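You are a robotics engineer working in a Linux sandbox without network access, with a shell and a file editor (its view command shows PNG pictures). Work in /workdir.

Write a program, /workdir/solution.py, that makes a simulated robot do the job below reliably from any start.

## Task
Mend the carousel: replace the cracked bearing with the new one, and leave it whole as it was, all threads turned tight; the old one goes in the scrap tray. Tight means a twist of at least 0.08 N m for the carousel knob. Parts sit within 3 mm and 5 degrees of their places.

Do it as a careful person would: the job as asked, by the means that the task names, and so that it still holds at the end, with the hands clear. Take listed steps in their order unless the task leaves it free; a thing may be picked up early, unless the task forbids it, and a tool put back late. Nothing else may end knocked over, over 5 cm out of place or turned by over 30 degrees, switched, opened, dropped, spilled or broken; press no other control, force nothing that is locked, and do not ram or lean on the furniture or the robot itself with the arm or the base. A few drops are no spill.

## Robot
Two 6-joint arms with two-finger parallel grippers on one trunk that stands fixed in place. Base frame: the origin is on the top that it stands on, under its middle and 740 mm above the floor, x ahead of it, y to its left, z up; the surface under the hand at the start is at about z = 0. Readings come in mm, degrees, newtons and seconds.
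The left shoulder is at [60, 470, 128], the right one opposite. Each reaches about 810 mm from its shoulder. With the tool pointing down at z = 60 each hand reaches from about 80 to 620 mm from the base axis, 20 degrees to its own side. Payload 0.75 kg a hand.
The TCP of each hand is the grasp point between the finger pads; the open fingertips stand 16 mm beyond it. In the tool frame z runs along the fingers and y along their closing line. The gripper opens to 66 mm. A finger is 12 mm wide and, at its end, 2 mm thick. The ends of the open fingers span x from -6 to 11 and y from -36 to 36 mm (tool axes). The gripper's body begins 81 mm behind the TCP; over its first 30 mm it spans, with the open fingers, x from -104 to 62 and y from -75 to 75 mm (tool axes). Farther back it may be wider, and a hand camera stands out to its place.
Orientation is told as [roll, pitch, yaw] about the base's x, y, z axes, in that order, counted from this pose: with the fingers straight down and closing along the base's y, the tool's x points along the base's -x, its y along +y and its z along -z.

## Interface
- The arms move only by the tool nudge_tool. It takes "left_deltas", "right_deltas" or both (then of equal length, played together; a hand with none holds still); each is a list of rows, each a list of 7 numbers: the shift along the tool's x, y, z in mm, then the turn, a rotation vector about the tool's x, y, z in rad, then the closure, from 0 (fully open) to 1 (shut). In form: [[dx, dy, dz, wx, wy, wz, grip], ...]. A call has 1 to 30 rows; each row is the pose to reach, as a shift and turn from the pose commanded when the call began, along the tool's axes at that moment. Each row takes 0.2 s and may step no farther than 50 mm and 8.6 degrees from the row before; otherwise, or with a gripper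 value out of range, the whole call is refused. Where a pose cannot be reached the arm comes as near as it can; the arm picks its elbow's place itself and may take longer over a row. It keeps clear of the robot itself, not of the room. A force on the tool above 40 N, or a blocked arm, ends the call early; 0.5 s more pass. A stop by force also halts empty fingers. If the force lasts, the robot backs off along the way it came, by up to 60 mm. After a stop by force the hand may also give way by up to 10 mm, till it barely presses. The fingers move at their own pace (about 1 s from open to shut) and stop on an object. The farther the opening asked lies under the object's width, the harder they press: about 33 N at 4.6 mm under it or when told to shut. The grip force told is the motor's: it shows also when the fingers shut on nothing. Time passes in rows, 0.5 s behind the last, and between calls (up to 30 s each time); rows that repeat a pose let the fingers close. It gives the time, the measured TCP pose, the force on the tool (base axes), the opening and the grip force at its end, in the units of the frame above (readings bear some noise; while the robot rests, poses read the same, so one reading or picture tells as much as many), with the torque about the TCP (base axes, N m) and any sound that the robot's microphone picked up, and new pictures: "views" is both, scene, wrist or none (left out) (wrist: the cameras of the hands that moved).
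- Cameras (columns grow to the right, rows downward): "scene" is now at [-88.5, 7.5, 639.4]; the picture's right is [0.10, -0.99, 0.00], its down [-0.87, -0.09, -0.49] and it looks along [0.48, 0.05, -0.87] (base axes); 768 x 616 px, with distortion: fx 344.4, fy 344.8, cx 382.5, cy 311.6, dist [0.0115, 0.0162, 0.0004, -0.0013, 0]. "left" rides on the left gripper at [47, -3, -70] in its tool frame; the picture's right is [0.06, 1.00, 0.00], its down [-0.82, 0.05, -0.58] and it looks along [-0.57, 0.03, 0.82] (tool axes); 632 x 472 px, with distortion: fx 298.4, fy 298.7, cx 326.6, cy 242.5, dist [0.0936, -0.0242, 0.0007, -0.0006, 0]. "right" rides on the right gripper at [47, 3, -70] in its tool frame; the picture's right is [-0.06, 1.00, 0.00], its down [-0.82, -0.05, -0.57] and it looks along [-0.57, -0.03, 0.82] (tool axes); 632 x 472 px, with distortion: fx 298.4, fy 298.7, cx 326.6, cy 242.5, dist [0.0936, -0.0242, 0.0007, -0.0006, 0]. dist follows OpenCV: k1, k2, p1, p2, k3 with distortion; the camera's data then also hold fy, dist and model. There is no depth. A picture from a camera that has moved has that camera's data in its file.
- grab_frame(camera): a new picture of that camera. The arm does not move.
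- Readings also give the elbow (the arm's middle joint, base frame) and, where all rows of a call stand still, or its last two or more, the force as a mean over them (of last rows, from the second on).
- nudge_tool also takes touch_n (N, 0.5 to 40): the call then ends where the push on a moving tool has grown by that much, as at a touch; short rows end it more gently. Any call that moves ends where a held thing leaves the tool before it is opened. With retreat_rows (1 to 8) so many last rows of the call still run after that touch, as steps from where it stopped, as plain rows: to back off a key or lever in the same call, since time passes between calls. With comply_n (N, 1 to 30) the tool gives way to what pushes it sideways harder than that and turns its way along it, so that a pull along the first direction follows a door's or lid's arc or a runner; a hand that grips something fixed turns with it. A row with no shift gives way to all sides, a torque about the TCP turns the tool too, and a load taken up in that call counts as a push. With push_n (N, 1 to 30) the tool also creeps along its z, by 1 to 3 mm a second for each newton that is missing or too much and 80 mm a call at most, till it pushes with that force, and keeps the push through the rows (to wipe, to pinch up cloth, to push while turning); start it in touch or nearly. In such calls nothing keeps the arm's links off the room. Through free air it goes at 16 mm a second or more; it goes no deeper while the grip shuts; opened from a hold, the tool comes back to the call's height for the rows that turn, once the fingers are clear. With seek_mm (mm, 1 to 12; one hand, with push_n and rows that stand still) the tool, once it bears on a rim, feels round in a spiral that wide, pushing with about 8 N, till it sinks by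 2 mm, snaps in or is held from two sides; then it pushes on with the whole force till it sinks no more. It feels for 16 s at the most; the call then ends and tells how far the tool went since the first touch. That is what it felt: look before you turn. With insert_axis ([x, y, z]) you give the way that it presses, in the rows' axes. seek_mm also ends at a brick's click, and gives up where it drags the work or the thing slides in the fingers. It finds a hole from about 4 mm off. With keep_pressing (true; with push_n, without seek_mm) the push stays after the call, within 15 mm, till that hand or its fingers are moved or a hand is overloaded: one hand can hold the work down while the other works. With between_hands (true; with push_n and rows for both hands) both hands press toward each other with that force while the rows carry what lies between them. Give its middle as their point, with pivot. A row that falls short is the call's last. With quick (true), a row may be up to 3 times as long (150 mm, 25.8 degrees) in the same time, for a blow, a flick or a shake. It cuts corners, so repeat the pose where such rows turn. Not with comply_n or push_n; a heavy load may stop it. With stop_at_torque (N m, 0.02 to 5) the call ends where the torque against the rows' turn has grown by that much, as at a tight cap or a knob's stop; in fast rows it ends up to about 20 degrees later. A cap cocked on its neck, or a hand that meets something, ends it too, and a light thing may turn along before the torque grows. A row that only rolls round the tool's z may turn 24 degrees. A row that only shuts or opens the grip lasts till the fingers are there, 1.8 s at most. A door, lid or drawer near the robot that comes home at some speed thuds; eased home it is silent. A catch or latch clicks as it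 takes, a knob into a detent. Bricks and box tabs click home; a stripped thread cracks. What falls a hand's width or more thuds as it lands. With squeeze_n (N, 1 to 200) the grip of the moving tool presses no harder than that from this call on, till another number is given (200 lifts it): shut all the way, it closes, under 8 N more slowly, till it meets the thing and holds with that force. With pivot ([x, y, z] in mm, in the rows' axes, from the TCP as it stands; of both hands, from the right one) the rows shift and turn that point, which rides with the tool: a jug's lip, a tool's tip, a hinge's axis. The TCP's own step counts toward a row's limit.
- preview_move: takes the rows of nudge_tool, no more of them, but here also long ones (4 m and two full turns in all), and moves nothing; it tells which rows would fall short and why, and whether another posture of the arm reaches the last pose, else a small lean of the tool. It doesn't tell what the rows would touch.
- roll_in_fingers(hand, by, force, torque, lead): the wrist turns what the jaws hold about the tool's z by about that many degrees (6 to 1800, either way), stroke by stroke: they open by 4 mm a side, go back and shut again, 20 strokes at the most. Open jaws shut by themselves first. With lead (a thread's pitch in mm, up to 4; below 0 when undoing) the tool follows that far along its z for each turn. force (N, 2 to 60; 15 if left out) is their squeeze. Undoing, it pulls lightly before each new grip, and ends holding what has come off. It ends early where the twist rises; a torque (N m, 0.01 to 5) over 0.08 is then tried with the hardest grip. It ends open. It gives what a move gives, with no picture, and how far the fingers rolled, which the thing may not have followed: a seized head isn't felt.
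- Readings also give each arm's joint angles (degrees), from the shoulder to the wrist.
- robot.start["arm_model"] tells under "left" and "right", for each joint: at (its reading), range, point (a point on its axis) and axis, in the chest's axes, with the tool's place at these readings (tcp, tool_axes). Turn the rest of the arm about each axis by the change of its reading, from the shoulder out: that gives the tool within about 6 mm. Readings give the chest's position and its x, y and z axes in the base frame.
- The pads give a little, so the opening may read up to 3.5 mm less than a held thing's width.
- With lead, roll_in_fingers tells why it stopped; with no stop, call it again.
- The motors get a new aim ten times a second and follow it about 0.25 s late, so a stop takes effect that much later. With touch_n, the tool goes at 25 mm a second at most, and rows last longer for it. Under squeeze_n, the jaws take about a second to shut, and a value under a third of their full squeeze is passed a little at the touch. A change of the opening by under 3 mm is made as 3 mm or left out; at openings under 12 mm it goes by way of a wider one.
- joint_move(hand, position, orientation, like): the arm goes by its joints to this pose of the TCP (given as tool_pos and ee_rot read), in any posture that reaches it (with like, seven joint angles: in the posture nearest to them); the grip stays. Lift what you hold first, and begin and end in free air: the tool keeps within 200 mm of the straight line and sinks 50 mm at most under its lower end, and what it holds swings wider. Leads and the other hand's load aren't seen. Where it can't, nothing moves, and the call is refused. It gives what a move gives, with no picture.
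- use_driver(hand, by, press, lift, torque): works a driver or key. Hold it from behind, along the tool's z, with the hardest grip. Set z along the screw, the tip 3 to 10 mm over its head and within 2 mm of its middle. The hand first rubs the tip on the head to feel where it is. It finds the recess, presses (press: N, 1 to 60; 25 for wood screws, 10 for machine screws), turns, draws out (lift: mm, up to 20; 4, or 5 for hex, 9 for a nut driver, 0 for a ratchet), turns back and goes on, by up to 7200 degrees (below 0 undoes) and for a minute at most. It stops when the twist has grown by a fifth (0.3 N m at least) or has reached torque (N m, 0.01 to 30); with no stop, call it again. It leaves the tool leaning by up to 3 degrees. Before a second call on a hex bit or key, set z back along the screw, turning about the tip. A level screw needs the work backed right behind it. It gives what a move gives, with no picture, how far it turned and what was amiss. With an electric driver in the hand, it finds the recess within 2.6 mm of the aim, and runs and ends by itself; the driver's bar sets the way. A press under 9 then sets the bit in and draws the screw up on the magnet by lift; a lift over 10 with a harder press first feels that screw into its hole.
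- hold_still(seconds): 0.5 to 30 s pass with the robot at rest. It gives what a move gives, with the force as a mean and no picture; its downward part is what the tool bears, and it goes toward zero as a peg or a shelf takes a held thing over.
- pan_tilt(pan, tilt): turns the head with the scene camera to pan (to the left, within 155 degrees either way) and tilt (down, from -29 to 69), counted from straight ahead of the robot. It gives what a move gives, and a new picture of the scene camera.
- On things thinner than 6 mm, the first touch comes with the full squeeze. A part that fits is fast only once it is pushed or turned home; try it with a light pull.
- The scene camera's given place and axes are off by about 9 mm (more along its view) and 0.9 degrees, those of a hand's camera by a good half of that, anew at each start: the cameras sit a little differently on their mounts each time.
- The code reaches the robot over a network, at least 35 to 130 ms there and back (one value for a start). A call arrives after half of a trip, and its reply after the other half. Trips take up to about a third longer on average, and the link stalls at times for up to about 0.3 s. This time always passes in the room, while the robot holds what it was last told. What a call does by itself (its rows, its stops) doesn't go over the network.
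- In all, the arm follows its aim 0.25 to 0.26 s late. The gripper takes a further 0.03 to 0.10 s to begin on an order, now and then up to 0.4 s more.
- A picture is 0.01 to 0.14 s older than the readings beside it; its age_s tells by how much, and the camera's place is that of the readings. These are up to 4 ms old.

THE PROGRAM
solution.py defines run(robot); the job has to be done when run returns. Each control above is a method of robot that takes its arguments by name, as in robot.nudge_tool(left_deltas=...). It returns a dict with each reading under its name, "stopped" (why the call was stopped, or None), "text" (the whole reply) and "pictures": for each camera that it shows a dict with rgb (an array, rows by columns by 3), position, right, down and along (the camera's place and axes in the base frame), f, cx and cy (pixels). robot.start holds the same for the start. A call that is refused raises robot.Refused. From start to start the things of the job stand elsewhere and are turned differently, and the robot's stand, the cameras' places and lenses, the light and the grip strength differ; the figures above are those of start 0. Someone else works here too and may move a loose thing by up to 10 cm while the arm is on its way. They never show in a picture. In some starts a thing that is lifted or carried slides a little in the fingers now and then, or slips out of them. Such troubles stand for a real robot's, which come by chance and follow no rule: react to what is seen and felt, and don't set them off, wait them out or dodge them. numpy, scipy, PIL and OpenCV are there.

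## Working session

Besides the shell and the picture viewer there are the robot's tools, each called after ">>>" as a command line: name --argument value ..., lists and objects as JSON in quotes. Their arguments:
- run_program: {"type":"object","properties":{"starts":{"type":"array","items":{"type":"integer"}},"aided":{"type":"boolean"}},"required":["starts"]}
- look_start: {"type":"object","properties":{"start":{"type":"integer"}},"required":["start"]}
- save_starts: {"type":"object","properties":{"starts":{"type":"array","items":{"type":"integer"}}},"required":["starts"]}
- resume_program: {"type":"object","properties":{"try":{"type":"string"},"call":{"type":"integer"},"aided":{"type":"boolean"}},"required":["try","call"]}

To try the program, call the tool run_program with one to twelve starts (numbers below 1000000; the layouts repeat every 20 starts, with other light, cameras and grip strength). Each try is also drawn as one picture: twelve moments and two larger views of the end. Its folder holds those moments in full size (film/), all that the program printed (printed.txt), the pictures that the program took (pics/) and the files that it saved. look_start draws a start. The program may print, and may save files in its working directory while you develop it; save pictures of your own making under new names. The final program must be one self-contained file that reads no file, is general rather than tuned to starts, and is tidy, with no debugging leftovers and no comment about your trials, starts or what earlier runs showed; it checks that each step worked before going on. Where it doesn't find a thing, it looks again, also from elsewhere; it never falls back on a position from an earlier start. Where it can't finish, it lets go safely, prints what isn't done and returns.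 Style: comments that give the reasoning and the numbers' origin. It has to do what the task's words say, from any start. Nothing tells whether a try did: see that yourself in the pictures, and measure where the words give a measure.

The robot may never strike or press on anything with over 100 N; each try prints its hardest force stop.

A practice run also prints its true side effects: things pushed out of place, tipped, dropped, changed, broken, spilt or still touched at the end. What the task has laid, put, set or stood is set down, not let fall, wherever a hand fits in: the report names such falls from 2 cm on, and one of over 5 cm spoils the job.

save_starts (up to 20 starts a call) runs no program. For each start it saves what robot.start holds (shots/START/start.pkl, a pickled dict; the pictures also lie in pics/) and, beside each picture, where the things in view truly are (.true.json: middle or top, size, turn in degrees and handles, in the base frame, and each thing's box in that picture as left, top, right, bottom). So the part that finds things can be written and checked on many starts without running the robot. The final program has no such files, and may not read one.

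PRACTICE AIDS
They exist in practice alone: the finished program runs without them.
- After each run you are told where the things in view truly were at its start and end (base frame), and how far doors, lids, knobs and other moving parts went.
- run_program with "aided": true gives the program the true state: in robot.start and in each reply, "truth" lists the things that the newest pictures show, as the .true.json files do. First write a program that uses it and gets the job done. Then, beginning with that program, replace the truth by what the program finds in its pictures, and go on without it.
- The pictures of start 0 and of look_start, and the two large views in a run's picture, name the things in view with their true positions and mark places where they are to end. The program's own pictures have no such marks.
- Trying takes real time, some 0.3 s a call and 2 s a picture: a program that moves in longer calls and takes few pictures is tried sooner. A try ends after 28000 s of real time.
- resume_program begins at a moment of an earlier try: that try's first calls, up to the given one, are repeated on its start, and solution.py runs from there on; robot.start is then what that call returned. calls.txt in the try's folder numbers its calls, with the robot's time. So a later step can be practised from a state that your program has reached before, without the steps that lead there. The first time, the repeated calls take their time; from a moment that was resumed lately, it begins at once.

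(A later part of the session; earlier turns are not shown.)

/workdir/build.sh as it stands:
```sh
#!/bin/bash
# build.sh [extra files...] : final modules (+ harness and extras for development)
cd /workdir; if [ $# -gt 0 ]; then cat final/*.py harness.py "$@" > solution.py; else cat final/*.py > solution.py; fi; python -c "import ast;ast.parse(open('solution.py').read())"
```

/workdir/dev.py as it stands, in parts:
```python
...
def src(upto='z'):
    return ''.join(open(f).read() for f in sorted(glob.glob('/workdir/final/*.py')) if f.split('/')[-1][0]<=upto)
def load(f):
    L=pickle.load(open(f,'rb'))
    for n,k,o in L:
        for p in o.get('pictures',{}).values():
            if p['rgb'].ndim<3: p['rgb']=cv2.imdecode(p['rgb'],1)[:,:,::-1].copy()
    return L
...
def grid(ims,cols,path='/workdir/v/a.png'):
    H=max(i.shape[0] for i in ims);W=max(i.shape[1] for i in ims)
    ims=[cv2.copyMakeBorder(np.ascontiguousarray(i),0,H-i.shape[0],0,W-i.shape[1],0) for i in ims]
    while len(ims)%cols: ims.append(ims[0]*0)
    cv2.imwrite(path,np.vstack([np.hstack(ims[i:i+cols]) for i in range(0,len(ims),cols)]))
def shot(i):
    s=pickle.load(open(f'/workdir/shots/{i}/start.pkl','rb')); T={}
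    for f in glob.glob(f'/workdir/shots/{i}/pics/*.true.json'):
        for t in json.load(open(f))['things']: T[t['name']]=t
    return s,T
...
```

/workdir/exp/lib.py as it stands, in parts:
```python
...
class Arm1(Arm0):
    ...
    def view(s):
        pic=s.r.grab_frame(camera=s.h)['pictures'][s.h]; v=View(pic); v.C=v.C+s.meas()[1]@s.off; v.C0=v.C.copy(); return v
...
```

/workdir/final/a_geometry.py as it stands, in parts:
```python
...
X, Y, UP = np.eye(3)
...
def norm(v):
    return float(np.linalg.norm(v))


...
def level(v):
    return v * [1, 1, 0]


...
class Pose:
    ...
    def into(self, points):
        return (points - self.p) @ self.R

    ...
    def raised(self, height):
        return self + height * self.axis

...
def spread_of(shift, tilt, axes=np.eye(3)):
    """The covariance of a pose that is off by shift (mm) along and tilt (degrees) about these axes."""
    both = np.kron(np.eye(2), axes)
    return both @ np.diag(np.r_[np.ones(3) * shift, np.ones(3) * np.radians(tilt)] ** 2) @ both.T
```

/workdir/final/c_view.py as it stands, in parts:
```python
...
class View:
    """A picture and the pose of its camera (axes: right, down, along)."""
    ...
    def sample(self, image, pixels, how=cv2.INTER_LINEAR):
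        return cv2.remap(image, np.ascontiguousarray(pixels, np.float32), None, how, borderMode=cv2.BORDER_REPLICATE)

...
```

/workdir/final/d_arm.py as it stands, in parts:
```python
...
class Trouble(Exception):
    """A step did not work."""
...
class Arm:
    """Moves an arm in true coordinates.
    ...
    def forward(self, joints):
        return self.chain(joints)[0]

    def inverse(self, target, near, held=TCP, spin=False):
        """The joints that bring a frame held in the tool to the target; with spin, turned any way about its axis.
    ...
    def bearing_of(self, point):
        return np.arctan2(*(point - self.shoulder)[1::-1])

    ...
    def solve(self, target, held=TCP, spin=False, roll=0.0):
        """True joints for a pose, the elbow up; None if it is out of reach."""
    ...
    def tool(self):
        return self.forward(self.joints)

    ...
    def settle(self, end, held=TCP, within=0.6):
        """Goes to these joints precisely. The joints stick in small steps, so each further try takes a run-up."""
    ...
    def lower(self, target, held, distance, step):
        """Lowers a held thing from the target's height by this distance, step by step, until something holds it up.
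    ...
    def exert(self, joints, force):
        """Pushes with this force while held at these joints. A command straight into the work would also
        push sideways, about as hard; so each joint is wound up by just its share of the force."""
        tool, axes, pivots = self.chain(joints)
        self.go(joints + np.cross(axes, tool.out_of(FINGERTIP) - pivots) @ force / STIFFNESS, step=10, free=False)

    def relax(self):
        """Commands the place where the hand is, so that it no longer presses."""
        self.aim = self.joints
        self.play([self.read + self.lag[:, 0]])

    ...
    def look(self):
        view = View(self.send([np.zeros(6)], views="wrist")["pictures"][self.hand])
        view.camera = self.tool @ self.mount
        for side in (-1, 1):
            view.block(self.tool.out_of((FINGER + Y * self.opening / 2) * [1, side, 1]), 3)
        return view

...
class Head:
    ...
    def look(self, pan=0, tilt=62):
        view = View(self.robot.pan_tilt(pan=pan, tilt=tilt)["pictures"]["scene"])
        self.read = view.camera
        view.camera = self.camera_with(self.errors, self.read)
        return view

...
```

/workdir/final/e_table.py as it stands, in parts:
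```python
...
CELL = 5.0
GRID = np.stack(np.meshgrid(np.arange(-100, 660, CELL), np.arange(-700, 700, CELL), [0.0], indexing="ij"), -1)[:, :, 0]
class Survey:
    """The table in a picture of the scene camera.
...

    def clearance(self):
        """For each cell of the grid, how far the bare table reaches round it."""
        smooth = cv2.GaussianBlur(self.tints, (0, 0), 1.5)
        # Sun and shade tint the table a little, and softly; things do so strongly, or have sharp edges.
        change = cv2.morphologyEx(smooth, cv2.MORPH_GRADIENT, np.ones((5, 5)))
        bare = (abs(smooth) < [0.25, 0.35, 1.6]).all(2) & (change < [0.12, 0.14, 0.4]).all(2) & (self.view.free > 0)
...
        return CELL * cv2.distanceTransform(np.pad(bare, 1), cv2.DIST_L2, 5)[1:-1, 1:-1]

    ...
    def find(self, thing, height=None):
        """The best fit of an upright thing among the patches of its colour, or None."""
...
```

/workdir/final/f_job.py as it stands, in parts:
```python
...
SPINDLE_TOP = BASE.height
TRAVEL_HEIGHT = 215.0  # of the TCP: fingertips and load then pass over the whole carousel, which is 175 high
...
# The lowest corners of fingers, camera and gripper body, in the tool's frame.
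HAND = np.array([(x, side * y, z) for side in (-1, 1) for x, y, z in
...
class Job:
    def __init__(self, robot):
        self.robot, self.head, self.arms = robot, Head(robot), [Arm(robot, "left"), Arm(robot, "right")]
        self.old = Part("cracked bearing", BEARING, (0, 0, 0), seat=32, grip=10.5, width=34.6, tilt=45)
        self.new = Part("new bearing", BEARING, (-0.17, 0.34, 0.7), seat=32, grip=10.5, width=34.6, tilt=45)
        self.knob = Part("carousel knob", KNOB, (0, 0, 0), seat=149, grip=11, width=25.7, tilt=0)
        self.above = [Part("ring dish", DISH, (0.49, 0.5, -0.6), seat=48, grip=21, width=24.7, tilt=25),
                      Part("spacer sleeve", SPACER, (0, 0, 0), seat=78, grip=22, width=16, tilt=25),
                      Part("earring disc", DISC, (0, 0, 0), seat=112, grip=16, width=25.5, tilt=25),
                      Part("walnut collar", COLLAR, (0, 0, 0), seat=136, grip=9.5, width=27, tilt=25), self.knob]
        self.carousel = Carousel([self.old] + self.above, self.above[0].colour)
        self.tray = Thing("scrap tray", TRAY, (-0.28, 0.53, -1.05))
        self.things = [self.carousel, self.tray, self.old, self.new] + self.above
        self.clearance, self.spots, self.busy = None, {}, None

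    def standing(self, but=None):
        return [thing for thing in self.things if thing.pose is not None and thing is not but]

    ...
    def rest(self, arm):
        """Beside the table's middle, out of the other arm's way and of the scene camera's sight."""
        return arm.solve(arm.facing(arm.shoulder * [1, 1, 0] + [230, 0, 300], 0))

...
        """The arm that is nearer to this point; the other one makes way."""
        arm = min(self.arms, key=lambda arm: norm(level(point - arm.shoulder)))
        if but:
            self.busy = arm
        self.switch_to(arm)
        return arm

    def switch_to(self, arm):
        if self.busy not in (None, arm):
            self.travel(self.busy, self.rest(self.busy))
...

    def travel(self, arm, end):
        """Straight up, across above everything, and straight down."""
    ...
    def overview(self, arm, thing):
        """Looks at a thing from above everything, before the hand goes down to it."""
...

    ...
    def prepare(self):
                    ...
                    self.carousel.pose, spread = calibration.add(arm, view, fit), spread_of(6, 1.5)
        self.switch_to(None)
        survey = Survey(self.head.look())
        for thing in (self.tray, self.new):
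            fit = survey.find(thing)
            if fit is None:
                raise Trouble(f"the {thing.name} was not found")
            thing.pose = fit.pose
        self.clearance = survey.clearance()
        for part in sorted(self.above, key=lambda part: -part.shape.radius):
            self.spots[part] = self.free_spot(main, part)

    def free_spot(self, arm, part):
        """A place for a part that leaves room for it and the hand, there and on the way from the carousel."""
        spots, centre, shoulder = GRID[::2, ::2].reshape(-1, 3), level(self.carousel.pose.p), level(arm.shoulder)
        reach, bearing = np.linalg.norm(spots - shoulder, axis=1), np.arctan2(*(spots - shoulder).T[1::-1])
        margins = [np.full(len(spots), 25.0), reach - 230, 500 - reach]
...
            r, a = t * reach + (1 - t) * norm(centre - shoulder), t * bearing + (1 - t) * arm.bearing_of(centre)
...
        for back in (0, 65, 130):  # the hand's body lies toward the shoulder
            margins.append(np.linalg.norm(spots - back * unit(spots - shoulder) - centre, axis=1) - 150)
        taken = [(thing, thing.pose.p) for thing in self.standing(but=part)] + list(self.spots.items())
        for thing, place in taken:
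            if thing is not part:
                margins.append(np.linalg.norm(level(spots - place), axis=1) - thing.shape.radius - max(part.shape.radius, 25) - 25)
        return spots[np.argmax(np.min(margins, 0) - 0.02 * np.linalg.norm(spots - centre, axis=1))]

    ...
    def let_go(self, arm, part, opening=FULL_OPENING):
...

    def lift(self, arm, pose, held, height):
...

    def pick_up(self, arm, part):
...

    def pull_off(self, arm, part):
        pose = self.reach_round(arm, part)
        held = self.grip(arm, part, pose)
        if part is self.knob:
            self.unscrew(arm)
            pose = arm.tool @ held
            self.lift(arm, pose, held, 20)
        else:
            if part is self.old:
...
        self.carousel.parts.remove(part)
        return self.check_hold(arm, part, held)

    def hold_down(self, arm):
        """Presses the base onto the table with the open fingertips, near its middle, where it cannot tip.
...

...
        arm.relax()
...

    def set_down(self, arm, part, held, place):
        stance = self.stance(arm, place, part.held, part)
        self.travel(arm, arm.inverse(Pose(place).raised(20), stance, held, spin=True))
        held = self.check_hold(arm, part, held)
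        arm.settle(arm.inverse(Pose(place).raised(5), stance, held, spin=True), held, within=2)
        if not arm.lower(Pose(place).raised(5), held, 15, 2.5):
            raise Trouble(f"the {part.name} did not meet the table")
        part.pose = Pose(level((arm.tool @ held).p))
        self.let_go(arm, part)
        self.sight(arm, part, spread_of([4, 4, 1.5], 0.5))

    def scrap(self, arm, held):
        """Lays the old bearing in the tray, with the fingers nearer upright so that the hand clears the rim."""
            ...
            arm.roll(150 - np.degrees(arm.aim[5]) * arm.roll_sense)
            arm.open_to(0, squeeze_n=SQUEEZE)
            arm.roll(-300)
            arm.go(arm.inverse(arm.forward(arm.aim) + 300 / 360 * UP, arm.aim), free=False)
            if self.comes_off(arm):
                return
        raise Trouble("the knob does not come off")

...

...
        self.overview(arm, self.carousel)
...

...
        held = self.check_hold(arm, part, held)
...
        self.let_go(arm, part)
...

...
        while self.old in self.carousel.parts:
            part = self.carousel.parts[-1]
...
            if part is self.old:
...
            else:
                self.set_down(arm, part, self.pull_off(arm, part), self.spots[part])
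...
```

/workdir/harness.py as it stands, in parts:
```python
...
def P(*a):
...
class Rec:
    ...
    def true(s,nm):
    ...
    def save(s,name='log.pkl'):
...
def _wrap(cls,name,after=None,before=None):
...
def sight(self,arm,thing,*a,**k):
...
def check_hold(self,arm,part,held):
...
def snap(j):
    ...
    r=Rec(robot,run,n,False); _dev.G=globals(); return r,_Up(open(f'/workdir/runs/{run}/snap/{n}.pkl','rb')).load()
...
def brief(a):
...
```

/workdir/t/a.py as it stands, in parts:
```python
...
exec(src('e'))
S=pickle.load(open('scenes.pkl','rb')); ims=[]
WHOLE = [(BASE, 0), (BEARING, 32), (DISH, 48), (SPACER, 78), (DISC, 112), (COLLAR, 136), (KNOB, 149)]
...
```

```bash
cd /workdir
python - <<'E'
s=open('final/e_table.py').read()
i=s.index('        bare = bare.astype(np.uint8)\n'); k=s.index('        return CELL * cv2.distanceTransform')
s=s[:i]+'''        bare = self.view.sample(bare.astype(np.uint8), self.pixels, cv2.INTER_NEAREST)
        bare = cv2.morphologyEx(bare, cv2.MORPH_OPEN, np.ones((7, 7)))
'''+s[k:]
s=s.replace('''    def clearance(self, known):
        """For each cell of the grid, how far it is from anything but bare table and these known things."""''','''    def clearance(self):
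        """For each cell of the grid, how far the bare table reaches round it."""''')
open('final/e_table.py','w').write(s)

s=open('final/f_job.py').read()
s=s.replace("survey.clearance(self.standing())","survey.clearance()")
s=s.replace('''        for t in np.linspace(0.3, 1, 8):
            r, a = t * reach + (1 - t) * norm(centre - shoulder), t * bearing + (1 - t) * arm.bearing_of(centre)
            cells = (shoulder[:2] + r[:, None] * np.c_[np.cos(a), np.sin(a)] - GRID[0, 0, :2]) / CELL
            margins.append(map_coordinates(self.clearance, cells.T, order=1) - max(part.shape.radius + 10, 60))
''','''        for t in np.linspace(1, 0.3, 8):
            r, a = t * reach + (1 - t) * norm(centre - shoulder), t * bearing + (1 - t) * arm.bearing_of(centre)
            passed = shoulder + r[:, None] * np.c_[np.cos(a), np.sin(a), 0 * a]
            room = map_coordinates(self.clearance, (passed - GRID[0, 0])[:, :2].T / CELL, order=1)
            away = np.linalg.norm(passed - centre, axis=1) > 180  # nearer, the carousel itself is what the map shows
            margins.append(room - 70 if t == 1 else np.where(away, room - 45, 25))
''')
s=s.replace("SQUEEZE = 25\n","SQUEEZE = 35\n")
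s=s.replace("width=35, tilt=44","width=34.6, tilt=45")
s=s.replace('''            self.lift(arm, pose, held, 20)
        else:
            self.lift(arm, pose, held, SPINDLE_TOP + 12 - part.seat)
''','''            self.lift(arm, pose, held, 20)
        else:
            if part is self.old:
                self.break_loose(arm)
            self.lift(arm, pose, held, SPINDLE_TOP + 15 - part.seat)
''')
s=s.replace('''    def set_down(self''','''    def break_loose(self, arm):
        """Pulls harder and harder until the held part gives, then no more."""
        joints, z = arm.joints, arm.tool.p[2]
        for force in range(4, 35, 2):
            arm.exert(joints, force * UP)
            if arm.tool.p[2] - z > 5:
                return arm.relax()
        arm.relax()
        raise Trouble("the cracked bearing does not come loose")

    def set_down(self''')
i=s.index("    def take_apart(self):")
s=s[:i]+'''    # Putting together.

    def find_spindle(self, arm, part):
        """Looks at the spindle from where the hand will hold the part over it: a held dish or disc would hide it."""
        self.overview(arm, self.carousel)
        self.travel(arm, arm.solve(self.carousel.pose.raised(SPINDLE_TOP + 15), part.held, spin=True))
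        self.sight(arm, self.carousel, spread_of([1.5, 1.5, 1], 0.4))

    def slide_on(self, arm, part, held):
        self.travel(arm, arm.solve(self.carousel.pose.raised(SPINDLE_TOP + 15), held, spin=True))
        held = self.check_hold(arm, part, held)
        top = self.carousel.pose.raised(SPINDLE_TOP + 4)
        arm.settle(arm.inverse(top, arm.aim, held, spin=True), held, within=0.5)
        if arm.lower(top, held, 24, 3):
            raise Trouble("stuck at the top")
        start = top.raised(-24)
        if not arm.lower(start, held, SPINDLE_TOP - 20 - part.seat + 8, 5):
            raise Trouble("no seat")
        if part is self.new:
            arm.exert(arm.joints, -28 * UP)
        if self.carousel.pose.into((arm.tool @ held).p)[2] > part.seat + 3:
            raise Trouble("stuck")
        self.let_go(arm, part)
        self.carousel.parts.append(part)
        self.sight(arm, self.carousel, spread_of([3, 3, 1.5], 0.5))

    def mend(self):
        while self.old in self.carousel.parts:
            part = self.carousel.parts[-1]
            arm = self.use((self.tray if part is self.old else self.carousel).pose.p, but=part is self.old)
            if part is self.old:
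                other = self.arms[arm is self.arms[0]]
                self.hold_down(other)
                held = self.pull_off(arm, part)
                self.let_go(other, part)
                self.travel(other, self.rest(other))
                self.scrap(arm, held)
            else:
                self.set_down(arm, part, self.pull_off(arm, part), self.spots[part])
        for part in ([self.new] + self.above)[len(self.carousel.parts):-1]:
            arm = self.use(part.pose.p)
            self.find_spindle(arm, part)
            self.slide_on(arm, part, self.pick_up(arm, part))
'''
s=s.replace('''    def use(self, point):
        """The arm that is nearer to this point; the other one makes way."""
        arm = min(self.arms, key=lambda arm: norm(level(point - arm.shoulder)))
        self.switch_to(arm)
        return arm
''','''    def use(self, point, but=False):
        """The arm that is nearer to this point; the other one makes way."""
        arm = min(self.arms, key=lambda arm: norm(level(point - arm.shoulder)))
        if but:
            self.busy = arm
        self.switch_to(arm)
        return arm
''')
open('final/f_job.py','w').write(s)
s=open('harness.py').read()
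s=s.replace("_wrap(Job,'use',None,lambda j,*a:snap(j))","_wrap(Job,'use',None,lambda j,*a,**k:snap(j))\n_wrap(Arm,'go',lambda a,r,b,end,step=0,free=True:None if free else P('      go',a.forward(a.aim).p,'lag',a.tool.p-a.forward(a.aim).p,'F',a.force))")
open('harness.py','w').write(s)
E
cat > exp/e9.py <<'E'
def run(robot):
    r=Rec(robot)
    try:
        j=Job(r); j.prepare(); P([(t.name,t.pose.p,r.true(t.name)) for t in j.standing()]); j.mend(); snap(j); j.switch_to(None); j.head.look()
    except Exception:
        P(_tb.format_exc()[-600:])
    finally:
        r.save()
E
./build.sh exp/e9.py
cat > t/spots.py <<'E'
from dev import *
exec(src('f'))
S=pickle.load(open('scenes.pkl','rb')); ims=[]
class Rb: start=shot(0)[0]
for run,p,T in S:
    j=Job(Rb); s=Survey(View(p)); j.carousel.pose=s.find(j.carousel,60).pose
    for t in (j.tray,j.new):
        f=s.find(t); t.pose=f.pose if f else None
    j.clearance=c=s.clearance()
    im=s.view.sample(s.view.rgb,s.pixels)[:,:,::-1].copy(); im[c==0]//=2; im=cv2.resize(im,None,fx=2,fy=2)
    for part in sorted(j.above,key=lambda p:-p.shape.radius):
        q=j.spots[part]=j.free_spot(j.arms[0],part); u=((q-GRID[0,0])/CELL*2).astype(int); cv2.circle(im,(u[1],u[0]),int(part.shape.radius/CELL*2),(0,0,255),1)
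    ims.append(im[::-1,::-1][20:,:400])
grid(ims,4)
E
./py t/spots.py
```

```text
(no output)
```

View /workdir/v/a.png

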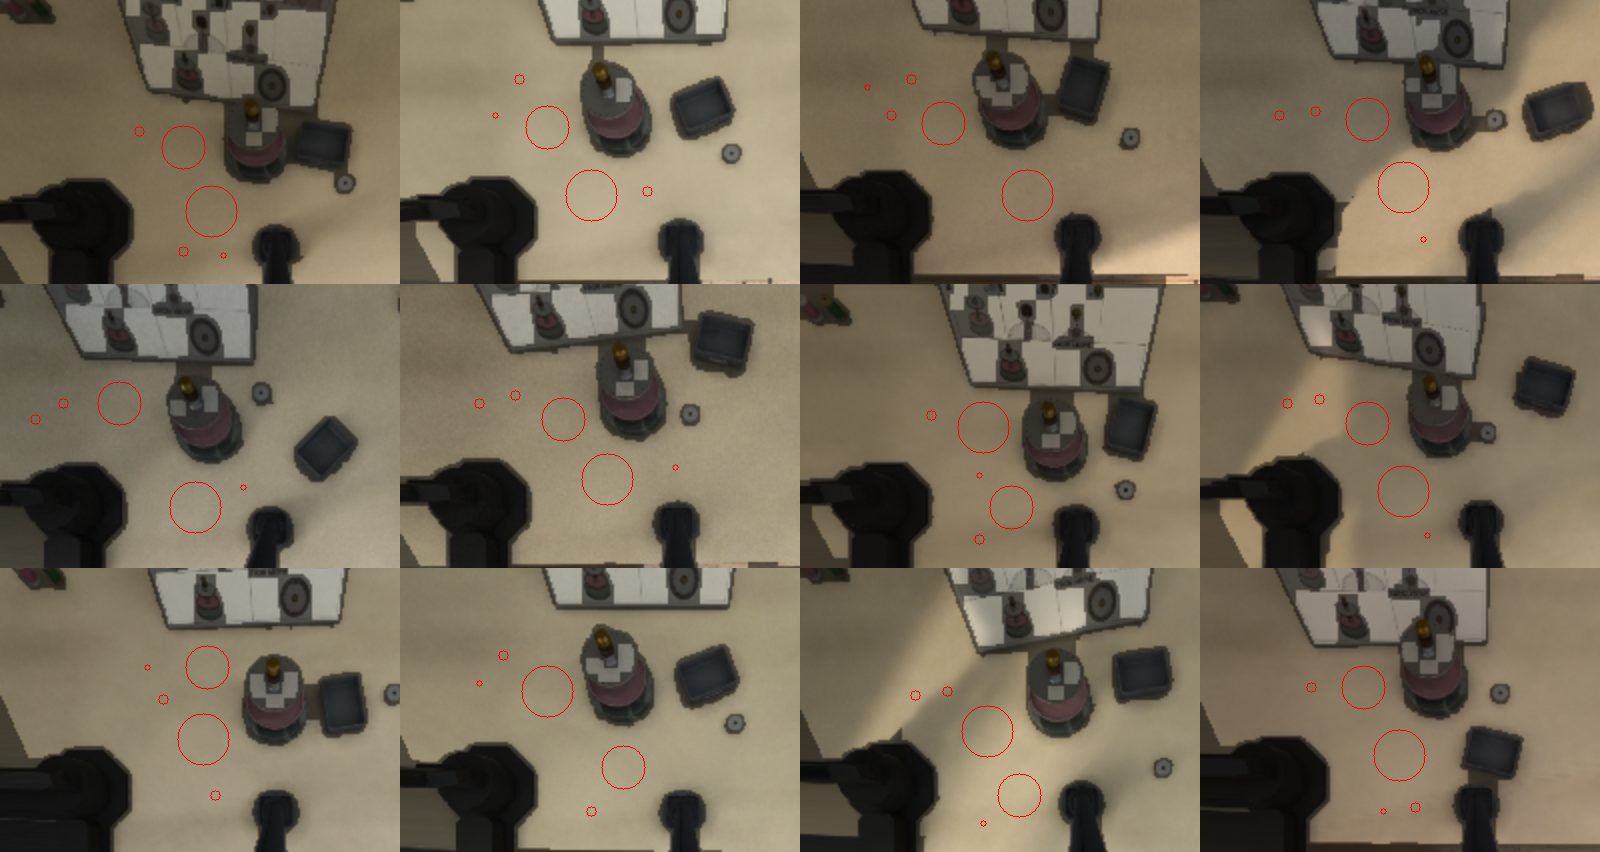

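>>> run_program --starts '[10,20,23,25]' --aided true

```text
start 10: the program ran to its end; ended at 442 s after 256 calls; force stops 0; side effects: ec base is still touched; ec worn is still touched; picture: runs/015_start10/film.png
truly, at the start (base frame, mm): new bearing middle [167.0, -172.0, 8.0], turned 136.0 degrees; ring dish middle [250.0, 50.0, 63.0], turned -90.0 degrees; earring disc middle [250.0, 50.0, 124.0], turned -90.0 degrees; walnut collar middle [250.0, 50.0, 142.0], turned -90.0 degrees; carousel knob middle [250.0, 50.0, 162.0], turned -90.0 degrees; scrap top [262.0, -114.0, 4.0], turned -99.0 degrees; marble carousel base middle [250.0, 50.0, 79.0], turned -90.0 degrees; leaflet middle [471.0, 104.0, 133.0], turned -96.0 degrees; scrap tray middle [262.0, -114.0, 15.0], turned -99.0 degrees
truly, at the end (base frame, mm): new bearing middle [167.0, -172.0, 8.0], turned 136.0 degrees; ring dish middle [191.0, 226.0, 15.0], turned -86.0 degrees; earring disc middle [29.0, 157.0, 12.0], turned -120.0 degrees; walnut collar middle [301.0, 321.0, 6.0], turned -57.0 degrees; carousel knob middle [300.0, 402.0, 13.0], turned 13.0 degrees; cracked bearing middle [255.0, 57.0, 46.0], turned -92.0 degrees; scrap top [262.0, -114.0, 4.0], turned -99.0 degrees; marble carousel base middle [255.0, 57.0, 79.0], turned -90.0 degrees; scrap tray middle [262.0, -114.0, 15.0], turned -99.0 degrees; leaflet middle [471.0, 104.0, 133.0], turned -96.0 degrees

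start 20: the program ran to its end; ended at 378 s after 229 calls; force stops 0; side effects: ec base is still touched; picture: runs/015_start20/film.png
truly, at the start (base frame, mm): new bearing middle [239.0, -128.0, 8.0], turned -87.0 degrees; ring dish middle [300.0, 150.0, 63.0], turned -90.0 degrees; earring disc middle [300.0, 150.0, 124.0], turned -90.0 degrees; walnut collar middle [300.0, 150.0, 142.0], turned -90.0 degrees; carousel knob middle [300.0, 150.0, 162.0], turned -90.0 degrees; scrap top [354.0, -14.0, 4.0], turned 162.0 degrees; marble carousel base middle [300.0, 150.0, 79.0], turned -90.0 degrees; scrap tray middle [354.0, -14.0, 15.0], turned 162.0 degrees; leaflet middle [590.0, 154.0, 133.0], turned -95.0 degrees
truly, at the end (base frame, mm): new bearing middle [239.0, -128.0, 8.0], turned -87.0 degrees; ring dish middle [114.0, 106.0, 15.0], turned -135.0 degrees; spacer sleeve middle [337.0, 470.0, 17.0], turned -52.0 degrees; earring disc middle [308.0, 337.0, 12.0], turned -78.0 degrees; walnut collar middle [426.0, 411.0, 6.0], turned -50.0 degrees; carousel knob middle [15.0, 209.0, 13.0], turned -85.0 degrees; cracked bearing middle [298.0, 153.0, 40.0], turned -107.0 degrees; scrap top [354.0, -14.0, 4.0], turned 162.0 degrees; marble carousel base middle [298.0, 153.0, 79.0], turned -107.0 degrees; scrap tray middle [354.0, -14.0, 15.0], turned 162.0 degrees; leaflet middle [590.0, 154.0, 133.0], turned -95.0 degrees; ball of yarn middle [640.0, -410.0, 39.0], turned -78.0 degrees

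start 23: the program ran to its end; ended at 527 s after 334 calls; force stops 0; side effects: ec bearing is still touched; picture: runs/015_start23/film.png
truly, at the start (base frame, mm): new bearing middle [273.0, -37.0, 8.0], turned 97.0 degrees; ring dish middle [300.0, 100.0, 63.0], turned -90.0 degrees; earring disc middle [300.0, 100.0, 124.0], turned -90.0 degrees; walnut collar middle [300.0, 100.0, 142.0], turned -90.0 degrees; carousel knob middle [300.0, 100.0, 162.0], turned -90.0 degrees; scrap top [446.0, -117.0, 4.0], turned -103.0 degrees; marble carousel base middle [300.0, 100.0, 79.0], turned -90.0 degrees; scrap tray middle [446.0, -117.0, 15.0], turned -103.0 degrees; leaflet middle [558.0, 201.0, 133.0], turned -83.0 degrees
truly, at the end (base frame, mm): new bearing middle [292.0, 101.0, 40.0], turned 100.0 degrees; ring dish middle [114.0, 143.0, 15.0], turned -111.0 degrees; spacer sleeve middle [4.0, 223.0, 17.0], turned -127.0 degrees; earring disc middle [261.0, 274.0, 12.0], turned -75.0 degrees; walnut collar middle [340.0, 384.0, 6.0], turned -46.0 degrees; carousel knob middle [319.0, 469.0, 13.0], turned 35.0 degrees; cracked bearing middle [458.0, -108.0, 12.0], turned -123.0 degrees; scrap top [447.0, -116.0, 4.0], turned -103.0 degrees; marble carousel base middle [292.0, 101.0, 79.0], turned -89.0 degrees; scrap tray middle [447.0, -116.0, 15.0], turned -103.0 degrees; leaflet middle [558.0, 201.0, 133.0], turned -83.0 degrees

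start 25: the program ran to its end; ended at 426 s after 256 calls; force stops 0; side effects: ec base is still touched; ec worn is still touched; picture: runs/015_start25/film.png
truly, at the start (base frame, mm): new bearing middle [230.0, -18.0, 8.0], turned -137.0 degrees; ring dish middle [250.0, 100.0, 63.0], turned -90.0 degrees; earring disc middle [250.0, 100.0, 124.0], turned -90.0 degrees; walnut collar middle [250.0, 100.0, 142.0], turned -90.0 degrees; carousel knob middle [250.0, 100.0, 162.0], turned -90.0 degrees; scrap top [344.0, -162.0, 4.0], turned -106.0 degrees; scrap tray middle [344.0, -162.0, 15.0], turned -106.0 degrees; leaflet middle [502.0, 211.0, 133.0], turned -99.0 degrees; marble carousel base middle [250.0, 100.0, 79.0], turned -90.0 degrees
truly, at the end (base frame, mm): new bearing middle [230.0, -18.0, 8.0], turned -137.0 degrees; ring dish middle [276.0, 285.0, 15.0], turned -73.0 degrees; spacer sleeve middle [-8.0, 128.0, 17.0], turned -130.0 degrees; earring disc middle [92.0, 186.0, 12.0], turned -115.0 degrees; walnut collar middle [336.0, 423.0, 6.0], turned -41.0 degrees; carousel knob middle [312.0, 511.0, 13.0], turned 46.0 degrees; cracked bearing middle [249.0, 108.0, 47.0], turned -95.0 degrees; scrap top [344.0, -162.0, 4.0], turned -106.0 degrees; marble carousel base middle [249.0, 107.0, 79.0], turned -94.0 degrees; leaflet middle [502.0, 211.0, 133.0], turned -99.0 degrees; scrap tray middle [344.0, -162.0, 15.0], turned -106.0 degrees
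```

```bash
cd /workdir; for d in runs/015*; do echo $d; grep -v "^[0-9]*       go" $d/dev.txt | grep -E "==|Trouble|Error|stop|snd" | tail -6| cut -c1-200; done
```

```text
runs/015_start10
157 == set_down earring disc t=296
170 == pull_off spacer sleeve t=314
183 == set_down spacer sleeve t=335
196 == pull_off ring dish t=351
212 == set_down ring dish t=379
236 == pull_off cracked bearing t=414
runs/015_start20
178 == set_down spacer sleeve t=305
191 == pull_off ring dish t=322
204 == set_down ring dish t=344
228 == pull_off cracked bearing t=377
    raise Trouble(f"a place is out of the {arm.hand} arm's reach")
<run_path>.Trouble: a place is out of the right arm's reach
runs/015_start23
194 == pull_off ring dish t=329
209 == set_down ring dish t=355
233 == pull_off cracked bearing t=388
256 == scrap t=428
279 == pick_up new bearing t=460
293 == slide_on new bearing t=480
runs/015_start25
155 == set_down earring disc t=280
168 == pull_off spacer sleeve t=297
183 == set_down spacer sleeve t=320
195 == pull_off ring dish t=335
210 == set_down ring dish t=361
234 == pull_off cracked bearing t=395
```

```bash
cd /workdir && for s in 10 25; do awk '$1>223' runs/015_start$s/dev.txt | cut -c1-190 | tail -32; echo; done; awk '$1>215 || $1+0==0' runs/015_start23/dev.txt | cut -c1-200
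```

```text
231   settle 1 [0.92 0.82 0.48] [-0.16 -0.16 -0.  ] q [ 66.   6. 139.  -3. -14.   4.]
232       go [237.84  93.12  47.  ] lag [-0.08 -0.34  0.73] F [-0.3 -0.1  1.6]
233       go [237.84  93.13  44.71] lag [-0.4  -0.21  0.98] F [-0.8 -0.4  2. ]
234       go [237.84  93.15  42.43] lag [ 0.84 -0.36  1.87] F [ 0.  -0.5  3.1]
235       go [237.84  93.16  40.14] lag [ 0.85 -1.04  3.93] F [0.3 0.  3.9]
235   lower True at [241.41  86.52  27.07] aim [240.42  87.78  23.04] F [0.3 0.  3.9]
236       go [228.51 113.67   8.62] lag [ 11.97 -20.51  35.27] F [ 0.9 -0.6 28.9]
236 == pull_off cracked bearing t=414
239   sight r carousel q=0.82 [255.63  54.26   1.71] d [ 0.25 -1.98  0.52] lean [-0.03  0.26] sd [0.12 0.2  0.29] [([255.0, 56.0, 79.0], -90.0, 0, 239)]
242   sight r carousel q=0.80 [256.38  55.01   0.75] d [ 0.75  0.75 -0.96] lean [-0.02 -0.29] sd [0.05 0.1  0.05] [([255.0, 56.0, 79.0], -90.0, 0, 242)]
244   sight r carousel q=0.74 [256.6   55.27   0.72] d [ 0.22  0.25 -0.02] lean [-0.   -0.41] sd [0.04 0.05 0.03] [([255.0, 56.0, 79.0], -90.0, 0, 244)]
245   settle 1 [0.47 0.02 0.04] [0.14 0.04 0.  ] q [ 70.  25. 103.  -2.   8.  -1.]
247       go [256.35  54.69  62.14] lag [-1.37 -3.23 -8.72] F [-1.1  0.7 -9.3]
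248       go [256.98  56.32  66.58] lag [ -1.99  -4.88 -13.16] F [-0.5 -0.1 -8.2]
249       go [257.59  57.9   71.04] lag [ -2.73  -6.44 -17.63] F [ -0.2   1.9 -12.2]
250       go [258.19  59.45  75.53] lag [ -3.28  -7.93 -22.01] F [ -1.2  -1.5 -13.1]
251       go [258.78  60.97  80.04] lag [ -3.92  -9.43 -26.42] F [ -2.   -1.  -16.2]
252       go [259.35  62.45  84.57] lag [ -4.49 -10.81 -30.85] F [ -2.3  -2.7 -13. ]
253       go [259.91  63.89  89.12] lag [ -4.84 -11.37 -32.79] F [ -6.4 -13.1  -8.9]
254       go [260.46  65.29  93.7 ] lag [ -5.5  -12.5  -36.35] F [ -5.1 -14.   -8.9]
255       go [260.99  66.66  98.29] lag [ -5.84 -13.99 -39.64] F [ -5.  -14.3  -9.7]
255 .take(self.robot.nudge_tool(**{self.hand + "_deltas": rows}, **options))
                     ~~~~~~~~~~~~~~~~~~~~~^^^^^^^^^^^^^^^^^^^^^^^^^^^^^^^^^^^^^^^^^^^^
  File "solution.py", line 1118, in g
    o=s.old[s.n+1][2] if s.n+1<len(s.old) else f(**k); s.log.append((n,k,o)); s.n+=1; s.note(o)
                                               ~^^^^^
           ~~~~~~~~~~~~^^
Refused: row 1 steps farther than a row can; nothing moved

229   settle 1 [ 0.24  0.36 -0.26] [ 0.09 -0.1  -0.  ] q [ 64.  -2. 149.  -1. -20.   1.]
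230       go [220.14 142.98  47.29] lag [-0.74 -0.42  0.44] F [-0.7  0.2  1.5]
231       go [220.14 142.99  45.  ] lag [ 0.51 -0.25  0.93] F [ 0.  -1.6  1.6]
232       go [220.13 142.99  42.72] lag [ 0.88 -0.34  1.69] F [-0.6 -0.6  2.9]
233       go [220.13 143.    40.43] lag [ 1.56 -0.7   3.63] F [ 0.5 -0.1  4. ]
233   lower True at [224.32 136.77  27.02] aim [222.76 137.62  23.34] F [ 0.5 -0.1  4. ]
234       go [211.59 162.75  13.99] lag [ 11.63 -19.63  29.7 ] F [-0.9 -1.3 29.3]
234 == pull_off cracked bearing t=395
237   sight r carousel q=0.80 [238.44 104.78   0.33] d [ 0.32 -1.45 -1.16] lean [0.11 0.13] sd [0.12 0.23 0.3 ] [([249.0, 106.0, 79.0], -95.0, 0, 237)]
240   sight r carousel q=0.79 [238.6  106.21  -0.49] d [ 0.16  1.43 -0.81] lean [-0.12 -0.42] sd [0.04 0.08 0.05] [([249.0, 106.0, 79.0], -95.0, 0, 240)]
242   sight r carousel q=0.78 [238.59 106.57  -0.35] d [-0.01  0.35  0.14] lean [0.03 0.04] sd [0.04 0.07 0.03] [([249.0, 106.0, 79.0], -95.0, 0, 242)]
245   settle 3 [ 0.21 -0.4  -1.64] [-0.3  -0.56  0.  ] q [72. 31. 91.  2. 11.  1.]
247       go [238.7  105.93  62.98] lag [-0.85 -3.64 -9.66] F [-1.7 -2.2 -9.2]
248       go [239.21 107.57  67.95] lag [ -1.33  -5.29 -14.63] F [-1.5 -2.5 -9. ]
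249       go [239.72 109.17  72.95] lag [ -1.73  -6.91 -19.61] F [ -0.7  -1.4 -11.4]
250       go [240.21 110.73  77.97] lag [ -2.25  -8.54 -24.56] F [ -1.1  -1.3 -14. ]
251       go [240.69 112.25  83.02] lag [ -2.41 -10.03 -29.42] F [ -0.7  -1.8 -13.3]
252       go [241.15 113.72  88.08] lag [ -2.71 -11.52 -34.36] F [ -2.4  -5.2 -14.6]
253       go [241.6  115.14  93.17] lag [ -3.2  -12.96 -39.34] F [ -2.3  -6.4 -17.3]
254       go [242.04 116.53  98.28] lag [ -3.75 -14.22 -44.37] F [ -3.   -6.  -19.6]
255       go [242.46 117.87 103.41] lag [ -3.12 -13.97 -43.16] F [ -4.7 -13.6 -10.4]
255 .take(self.robot.nudge_tool(**{self.hand + "_deltas": rows}, **options))
                     ~~~~~~~~~~~~~~~~~~~~~^^^^^^^^^^^^^^^^^^^^^^^^^^^^^^^^^^^^^^^^^^^^
  File "solution.py", line 1118, in g
    o=s.old[s.n+1][2] if s.n+1<len(s.old) else f(**k); s.log.append((n,k,o)); s.n+=1; s.note(o)
                                               ~^^^^^
           ~~~~~~~~~~~~^^
Refused: row 1 steps farther than a row can; nothing moved

216       go [110.03 150.17  30.92] lag [-0.38 -0.73  1.5 ] F [-1.8  1.8  3.3]
217       go [110.03 150.17  28.42] lag [-0.25 -1.86  3.26] F [-1.7  0.7  5.8]
218       go [110.03 150.17  25.92] lag [-0.23 -3.1   5.49] F [-0.9  3.6 11.7]
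218   lower True at [109.47 146.3    0.5 ] aim [110. 150.  -5.] F [-0.9  3.6 11.7]
222   sight l ring dish q=0.82 [109.97 146.64   0.34] d [0.5  0.33 0.34] lean [-0.01 -0.07] sd [0.04 0.07 0.07] [([114.0, 143.0, 15.0], -111.0, 0, 222)]
225   sight l carousel q=0.83 [287.01 105.46   0.87] d [0.12 0.68 0.01] lean [ 0.12 -0.17] sd [0.14 0.23 0.32] [([292.0, 101.0, 79.0], -89.0, 0, 225)]
228   settle 1 [-0.24 -0.18  0.31] [ 0.3  -0.57 -0.  ] q [ 58.   2. 144.   1. -18.  -2.]
229       go [265.41 140.15  46.69] lag [ 0.72 -0.2   0.98] F [1.3 0.6 1.9]
230       go [265.4  140.16  44.4 ] lag [ 0.88 -0.44  0.76] F [1.1 0.7 2.2]
231       go [265.4  140.17  42.11] lag [ 0.65 -0.99  2.01] F [0.5 0.5 3.4]
232       go [265.39 140.17  39.83] lag [ 1.64 -2.17  4.44] F [-0.1  0.6  5.3]
232   lower True at [270.22 132.65  27.26] aim [268.55 135.1   22.73] F [-0.1  0.6  5.3]
233       go [254.7  157.75  11.68] lag [ 13.54 -18.84  32.01] F [ 0.3 -0.6 26.9]
233 == pull_off cracked bearing t=388
236   sight r carousel q=0.83 [286.84 103.81  -0.21] d [-0.17 -1.65 -1.09] lean [-0.04 -0.42] sd [0.11 0.17 0.26] [([292.0, 101.0, 79.0], -89.0, 0, 236)]
239   sight r carousel q=0.74 [286.83 102.65  -0.79] d [-0.02 -1.16 -0.58] lean [-0.46 -0.87] sd [0.05 0.11 0.05] [([292.0, 101.0, 79.0], -89.0, 0, 239)]
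241   sight r carousel q=0.69 [286.54 103.08  -0.68] d [-0.29  0.43  0.11] lean [-0.26 -0.49] sd [0.04 0.07 0.03] [([292.0, 101.0, 79.0], -89.0, 0, 241)]
242   settle 1 [-0.06  0.55  0.65] [-0.14  0.14  0.  ] q [67. 32. 89.  3. 13.  1.]
244       go [286.19 101.87  60.95] lag [ -1.32  -3.36 -10.02] F [-1.7 -2.1 -7.1]
245       go [286.83 103.48  66.09] lag [ -1.85  -4.98 -15.17] F [-1.6 -0.7 -9.1]
246       go [287.45 105.04  71.25] lag [ -2.58  -6.52 -20.3 ] F [ -2.   -2.1 -10.8]
247       go [288.05 106.57  76.44] lag [ -3.08  -8.04 -25.49] F [ -1.2  -1.9 -14.4]
248       go [288.64 108.04  81.65] lag [ -2.78  -7.23 -25.29] F [ -5.6 -10.   -7.8]
250       go [284.07  97.38 191.74] lag [ 0.8   0.55 -5.29] F [ 0.1  0.6 -1.8]
250   lift [ 0.64  0.58 -5.3 ] F [ 0.1  0.6 -1.8]
251   hold cracked bearing w 33.9 q [0.75 0.75] in [-0.62  0.   -0.58] [array([ 1.8 ,  0.06, -0.96]), array([ 1.94,  0.06, -1.26])] [0.1, 0.2] at [286.51 102.28 167.51] [([290.0, 98.0, 176.0], -97.0, 
256 == scrap t=428
259   sight r scrap tray q=0.60 [ 448.11 -110.     -2.27] d [0.9  1.2  0.28] lean [0.02 0.  ] sd [0.22 0.39 1.03] [([446.0, -117.0, 15.0], -103.0, 0, 259)]
262   hold cracked bearing w 33.8 q [0.69 0.7 ] in [ 1.18  0.06 -1.54] [array([-0.01, -0.11,  0.23]), array([-0.03, -0.13,  0.26])] [0.3, 0.2] at [ 447.43 -109.73   56.  ] [([452.0, -111.0, 66.0], -12
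263   settle 1 [-1.36 -0.35 -0.22] [ 0.02 -0.01 -0.  ] q [42. 27. 93.  2. 35.  2.]
264       go [ 451.54 -106.9    32.43] lag [ 1.03 -0.42  0.17] F [ 0.6 -0.4  0.8]
265       go [ 451.54 -106.9    30.18] lag [ 1.1  -0.62  0.02] F [1.  1.3 1.2]
266       go [ 451.54 -106.9    27.93] lag [ 0.76 -0.9  -0.13] F [0.6 0.3 0.8]
267       go [ 451.54 -106.9    25.68] lag [ 1.71 -0.03  1.93] F [0.  0.6 3.8]
268       go [ 451.54 -106.9    23.43] lag [2.37 0.32 4.18] F [-0.6 -0.4  5.8]
268   lower True at [ 450.62 -109.55    7.88] aim [ 448.11 -110.      3.75] F [-0.6 -0.4  5.8]
273   sight r cracked bearing q=0.66 [ 455.32 -105.34    2.46] d [ 7.21  4.66 -1.54] lean [-0.06  0.02] sd [0.21 0.22 0.35] [([458.0, -108.0, 12.0], -123.0, 0, 273)]
276   sight r carousel q=0.86 [287.08 104.21  -0.03] d [0.54 1.13 0.66] lean [-0.06 -0.44] sd [0.12 0.2  0.28] [([292.0, 101.0, 79.0], -89.0, 0, 276)]
279   sight r carousel q=0.98 [287.06 102.93  -0.55] d [-0.02 -1.28 -0.52] lean [-0.09 -0.2 ] sd [0.64 0.98 0.56] [([292.0, 101.0, 79.0], -89.0, 0, 279)]
279 == pick_up new bearing t=460
283   sight r new bearing q=0.91 [269.57 -32.43  -1.35] d [-0.54  2.08 -0.42] lean [-0.03 -0.04] sd [0.3  0.54 1.21] [([273.0, -37.0, 8.0], 97.0, 0, 283)]
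286   sight r new bearing q=0.79 [268.11 -35.91   0.01] d [-1.45 -3.48  1.36] lean [-0.41 -0.52] sd [0.18 0.37 0.2 ] [([273.0, -37.0, 8.0], 97.0, 0, 286)]
288   sight r new bearing q=0.70 [268.56 -34.77  -0.48] d [ 0.44  1.15 -0.48] lean [-0.15  0.16] sd [0.12 0.21 0.11] [([273.0, -37.0, 8.0], 97.0, 0, 288)]
290   settle 2 [0.24 0.05 0.57] [ 0.17  0.23 -0.  ] q [ 63.  18. 123.   5.  -6.  -1.]
292       go [265.09 -38.77  38.5 ] lag [-0.75  0.16 -0.39] F [-0.5  0.6 -3.3]
292   lift [-0.75  0.09 -0.41] F [-0.5  0.6 -3.3]
293   hold new bearing w 34.7 q [0.75 0.76] in [-1.63 -0.   -0.32] [array([0.28, 0.  , 0.09]), array([ 0.27, -0.  ,  0.11])] [-0.1, -0.2] at [266.69 -33.77  19.5 ] [([271.0, -36.0, 28.0], 97.0, 0, 293
293 == slide_on new bearing t=480
297   hold new bearing w 34.7 q [0.78 0.78] in [-1.35  0.   -0.23] [array([ 0.06,  0.05, -0.11]), array([ 0.07,  0.05, -0.14])] [0.0, 0.0] at [286.84 103.04 172.61] [([291.0, 100.0, 182.0], 100.0, 0, 
301   settle 4 [ 0.08 -0.15  1.08] [0.18 0.07 0.  ] q [67. 23. 77.  2. 35.  2.]
302       go [284.97  97.8  177.64] lag [ 0.06  0.01 -0.16] F [ 1.1 -0.1  0.5]
303       go [284.97  97.81 174.64] lag [ 0.   -0.1   0.34] F [-0.1  0.4  1.5]
304       go [284.98  97.82 171.64] lag [0.31 0.1  0.24] F [1.  0.1 2.2]
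305       go [284.98  97.83 168.64] lag [ 0.34  0.09 -0.77] F [-1.   0.9  1.7]
306       go [284.99  97.84 165.64] lag [ 0.39  0.27 -1.18] F [0.3 1.  0.4]
307       go [284.99  97.85 162.64] lag [ 0.49  0.57 -1.19] F [-0.2  0.9  1.4]
308       go [285.    97.86 159.64] lag [0.35 0.07 0.03] F [-0.2  0.8  1.3]
309       go [285.    97.88 156.64] lag [ 0.47  0.05 -1.68] F [-0.8 -1.   1.3]
309   lower False at [287.3  102.43 135.75] aim [286.84 102.46 137.45] F [-0.8 -1.   1.3]
310       go [285.01  97.89 151.68] lag [ 0.26 -0.05 -0.51] F [-0.2  0.8  1.8]
311       go [285.02  97.91 146.73] lag [ 0.35  0.02 -0.29] F [0.3 0.7 1.6]
312       go [285.03  97.93 141.77] lag [ 0.34 -0.28 -0.13] F [-0.1  0.6  2.3]
313       go [285.04  97.94 136.82] lag [ 0.23 -0.19  0.72] F [-0.2  1.5  1.7]
314       go [285.05  97.96 131.86] lag [ 0.22 -0.52  0.06] F [0.2 0.1 2. ]
315       go [285.05  97.98 126.9 ] lag [ 0.36 -0.09 -0.25] F [0.1 2.1 1.9]
316       go [285.06  97.99 121.95] lag [ 0.36 -0.4   1.  ] F [0.9 1.1 1. ]
317       go [285.07  98.01 116.99] lag [ 0.13 -0.51  0.37] F [0.5 1.5 1.9]
318       go [285.08  98.03 112.03] lag [ 0.23 -0.23 -0.69] F [-0.3  0.6  1.5]
319       go [285.09  98.05 107.08] lag [ 0.31 -0.34 -1.02] F [0.7 0.6 0.9]
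320       go [285.09  98.06 102.12] lag [ 0.1  -0.16 -0.87] F [0.  0.4 1.4]
321       go [285.1   98.08  97.16] lag [ 0.19 -0.17 -0.53] F [0.1 1.3 1.5]
322       go [285.11  98.1   92.21] lag [ 0.09  0.12 -0.07] F [-0.5  0.7  1.2]
323       go [285.12  98.11  87.25] lag [-0.32 -0.32 -1.04] F [0.1 0.5 0.7]
324       go [285.13  98.13  82.29] lag [ 0.05  0.18 -0.58] F [0.  0.7 2.4]
325       go [285.13  98.15  77.34] lag [ 0.28  0.22 -0.03] F [-0.7 -0.4  2.5]
326       go [285.14  98.17  72.38] lag [ 0.05 -0.1  -0.99] F [ 0.1 -0.1  1.4]
327       go [285.15  98.18  67.42] lag [-0.17  0.2  -0.23] F [0.5 0.8 1.4]
328       go [285.16  98.2   62.47] lag [-0.17 -0.32 -1.57] F [-0.6 -1.2  1.6]
329       go [285.17  98.22  57.51] lag [-0.17 -0.43 -0.32] F [0.3 0.6 1.5]
330       go [285.18  98.23  52.56] lag [-0.5  -0.64  0.24] F [0.  2.  1.4]
331       go [285.18  98.25  47.6 ] lag [-0.32  0.36  2.78] F [-0.4 -2.1  4.8]
332       go [285.19  98.27  42.64] lag [-0.26  0.35  7.64] F [-4.  -7.8 11.5]
332   lower True at [286.88 103.28  31.12] aim [287.02 102.85  23.45] F [-4.  -7.8 11.5]
333       go [273.91  70.52 -18.03] lag [10.86 27.74 66.54] F [ 2.5  3.1 26.8]
333 .take(self.robot.nudge_tool(**{self.hand + "_deltas": rows}, **options))
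                     ~~~~~~~~~~~~~~~~~~~~~^^^^^^^^^^^^^^^^^^^^^^^^^^^^^^^^^^^^^^^^^^^^
  File "solution.py", line 1118, in g
    o=s.old[s.n+1][2] if s.n+1<len(s.old) else f(**k); s.log.append((n,k,o)); s.n+=1; s.note(o)
                                               ~^^^^^
           ~~~~~~~~~~~~^^
Refused: row 1 steps farther than a row can; nothing moved
```

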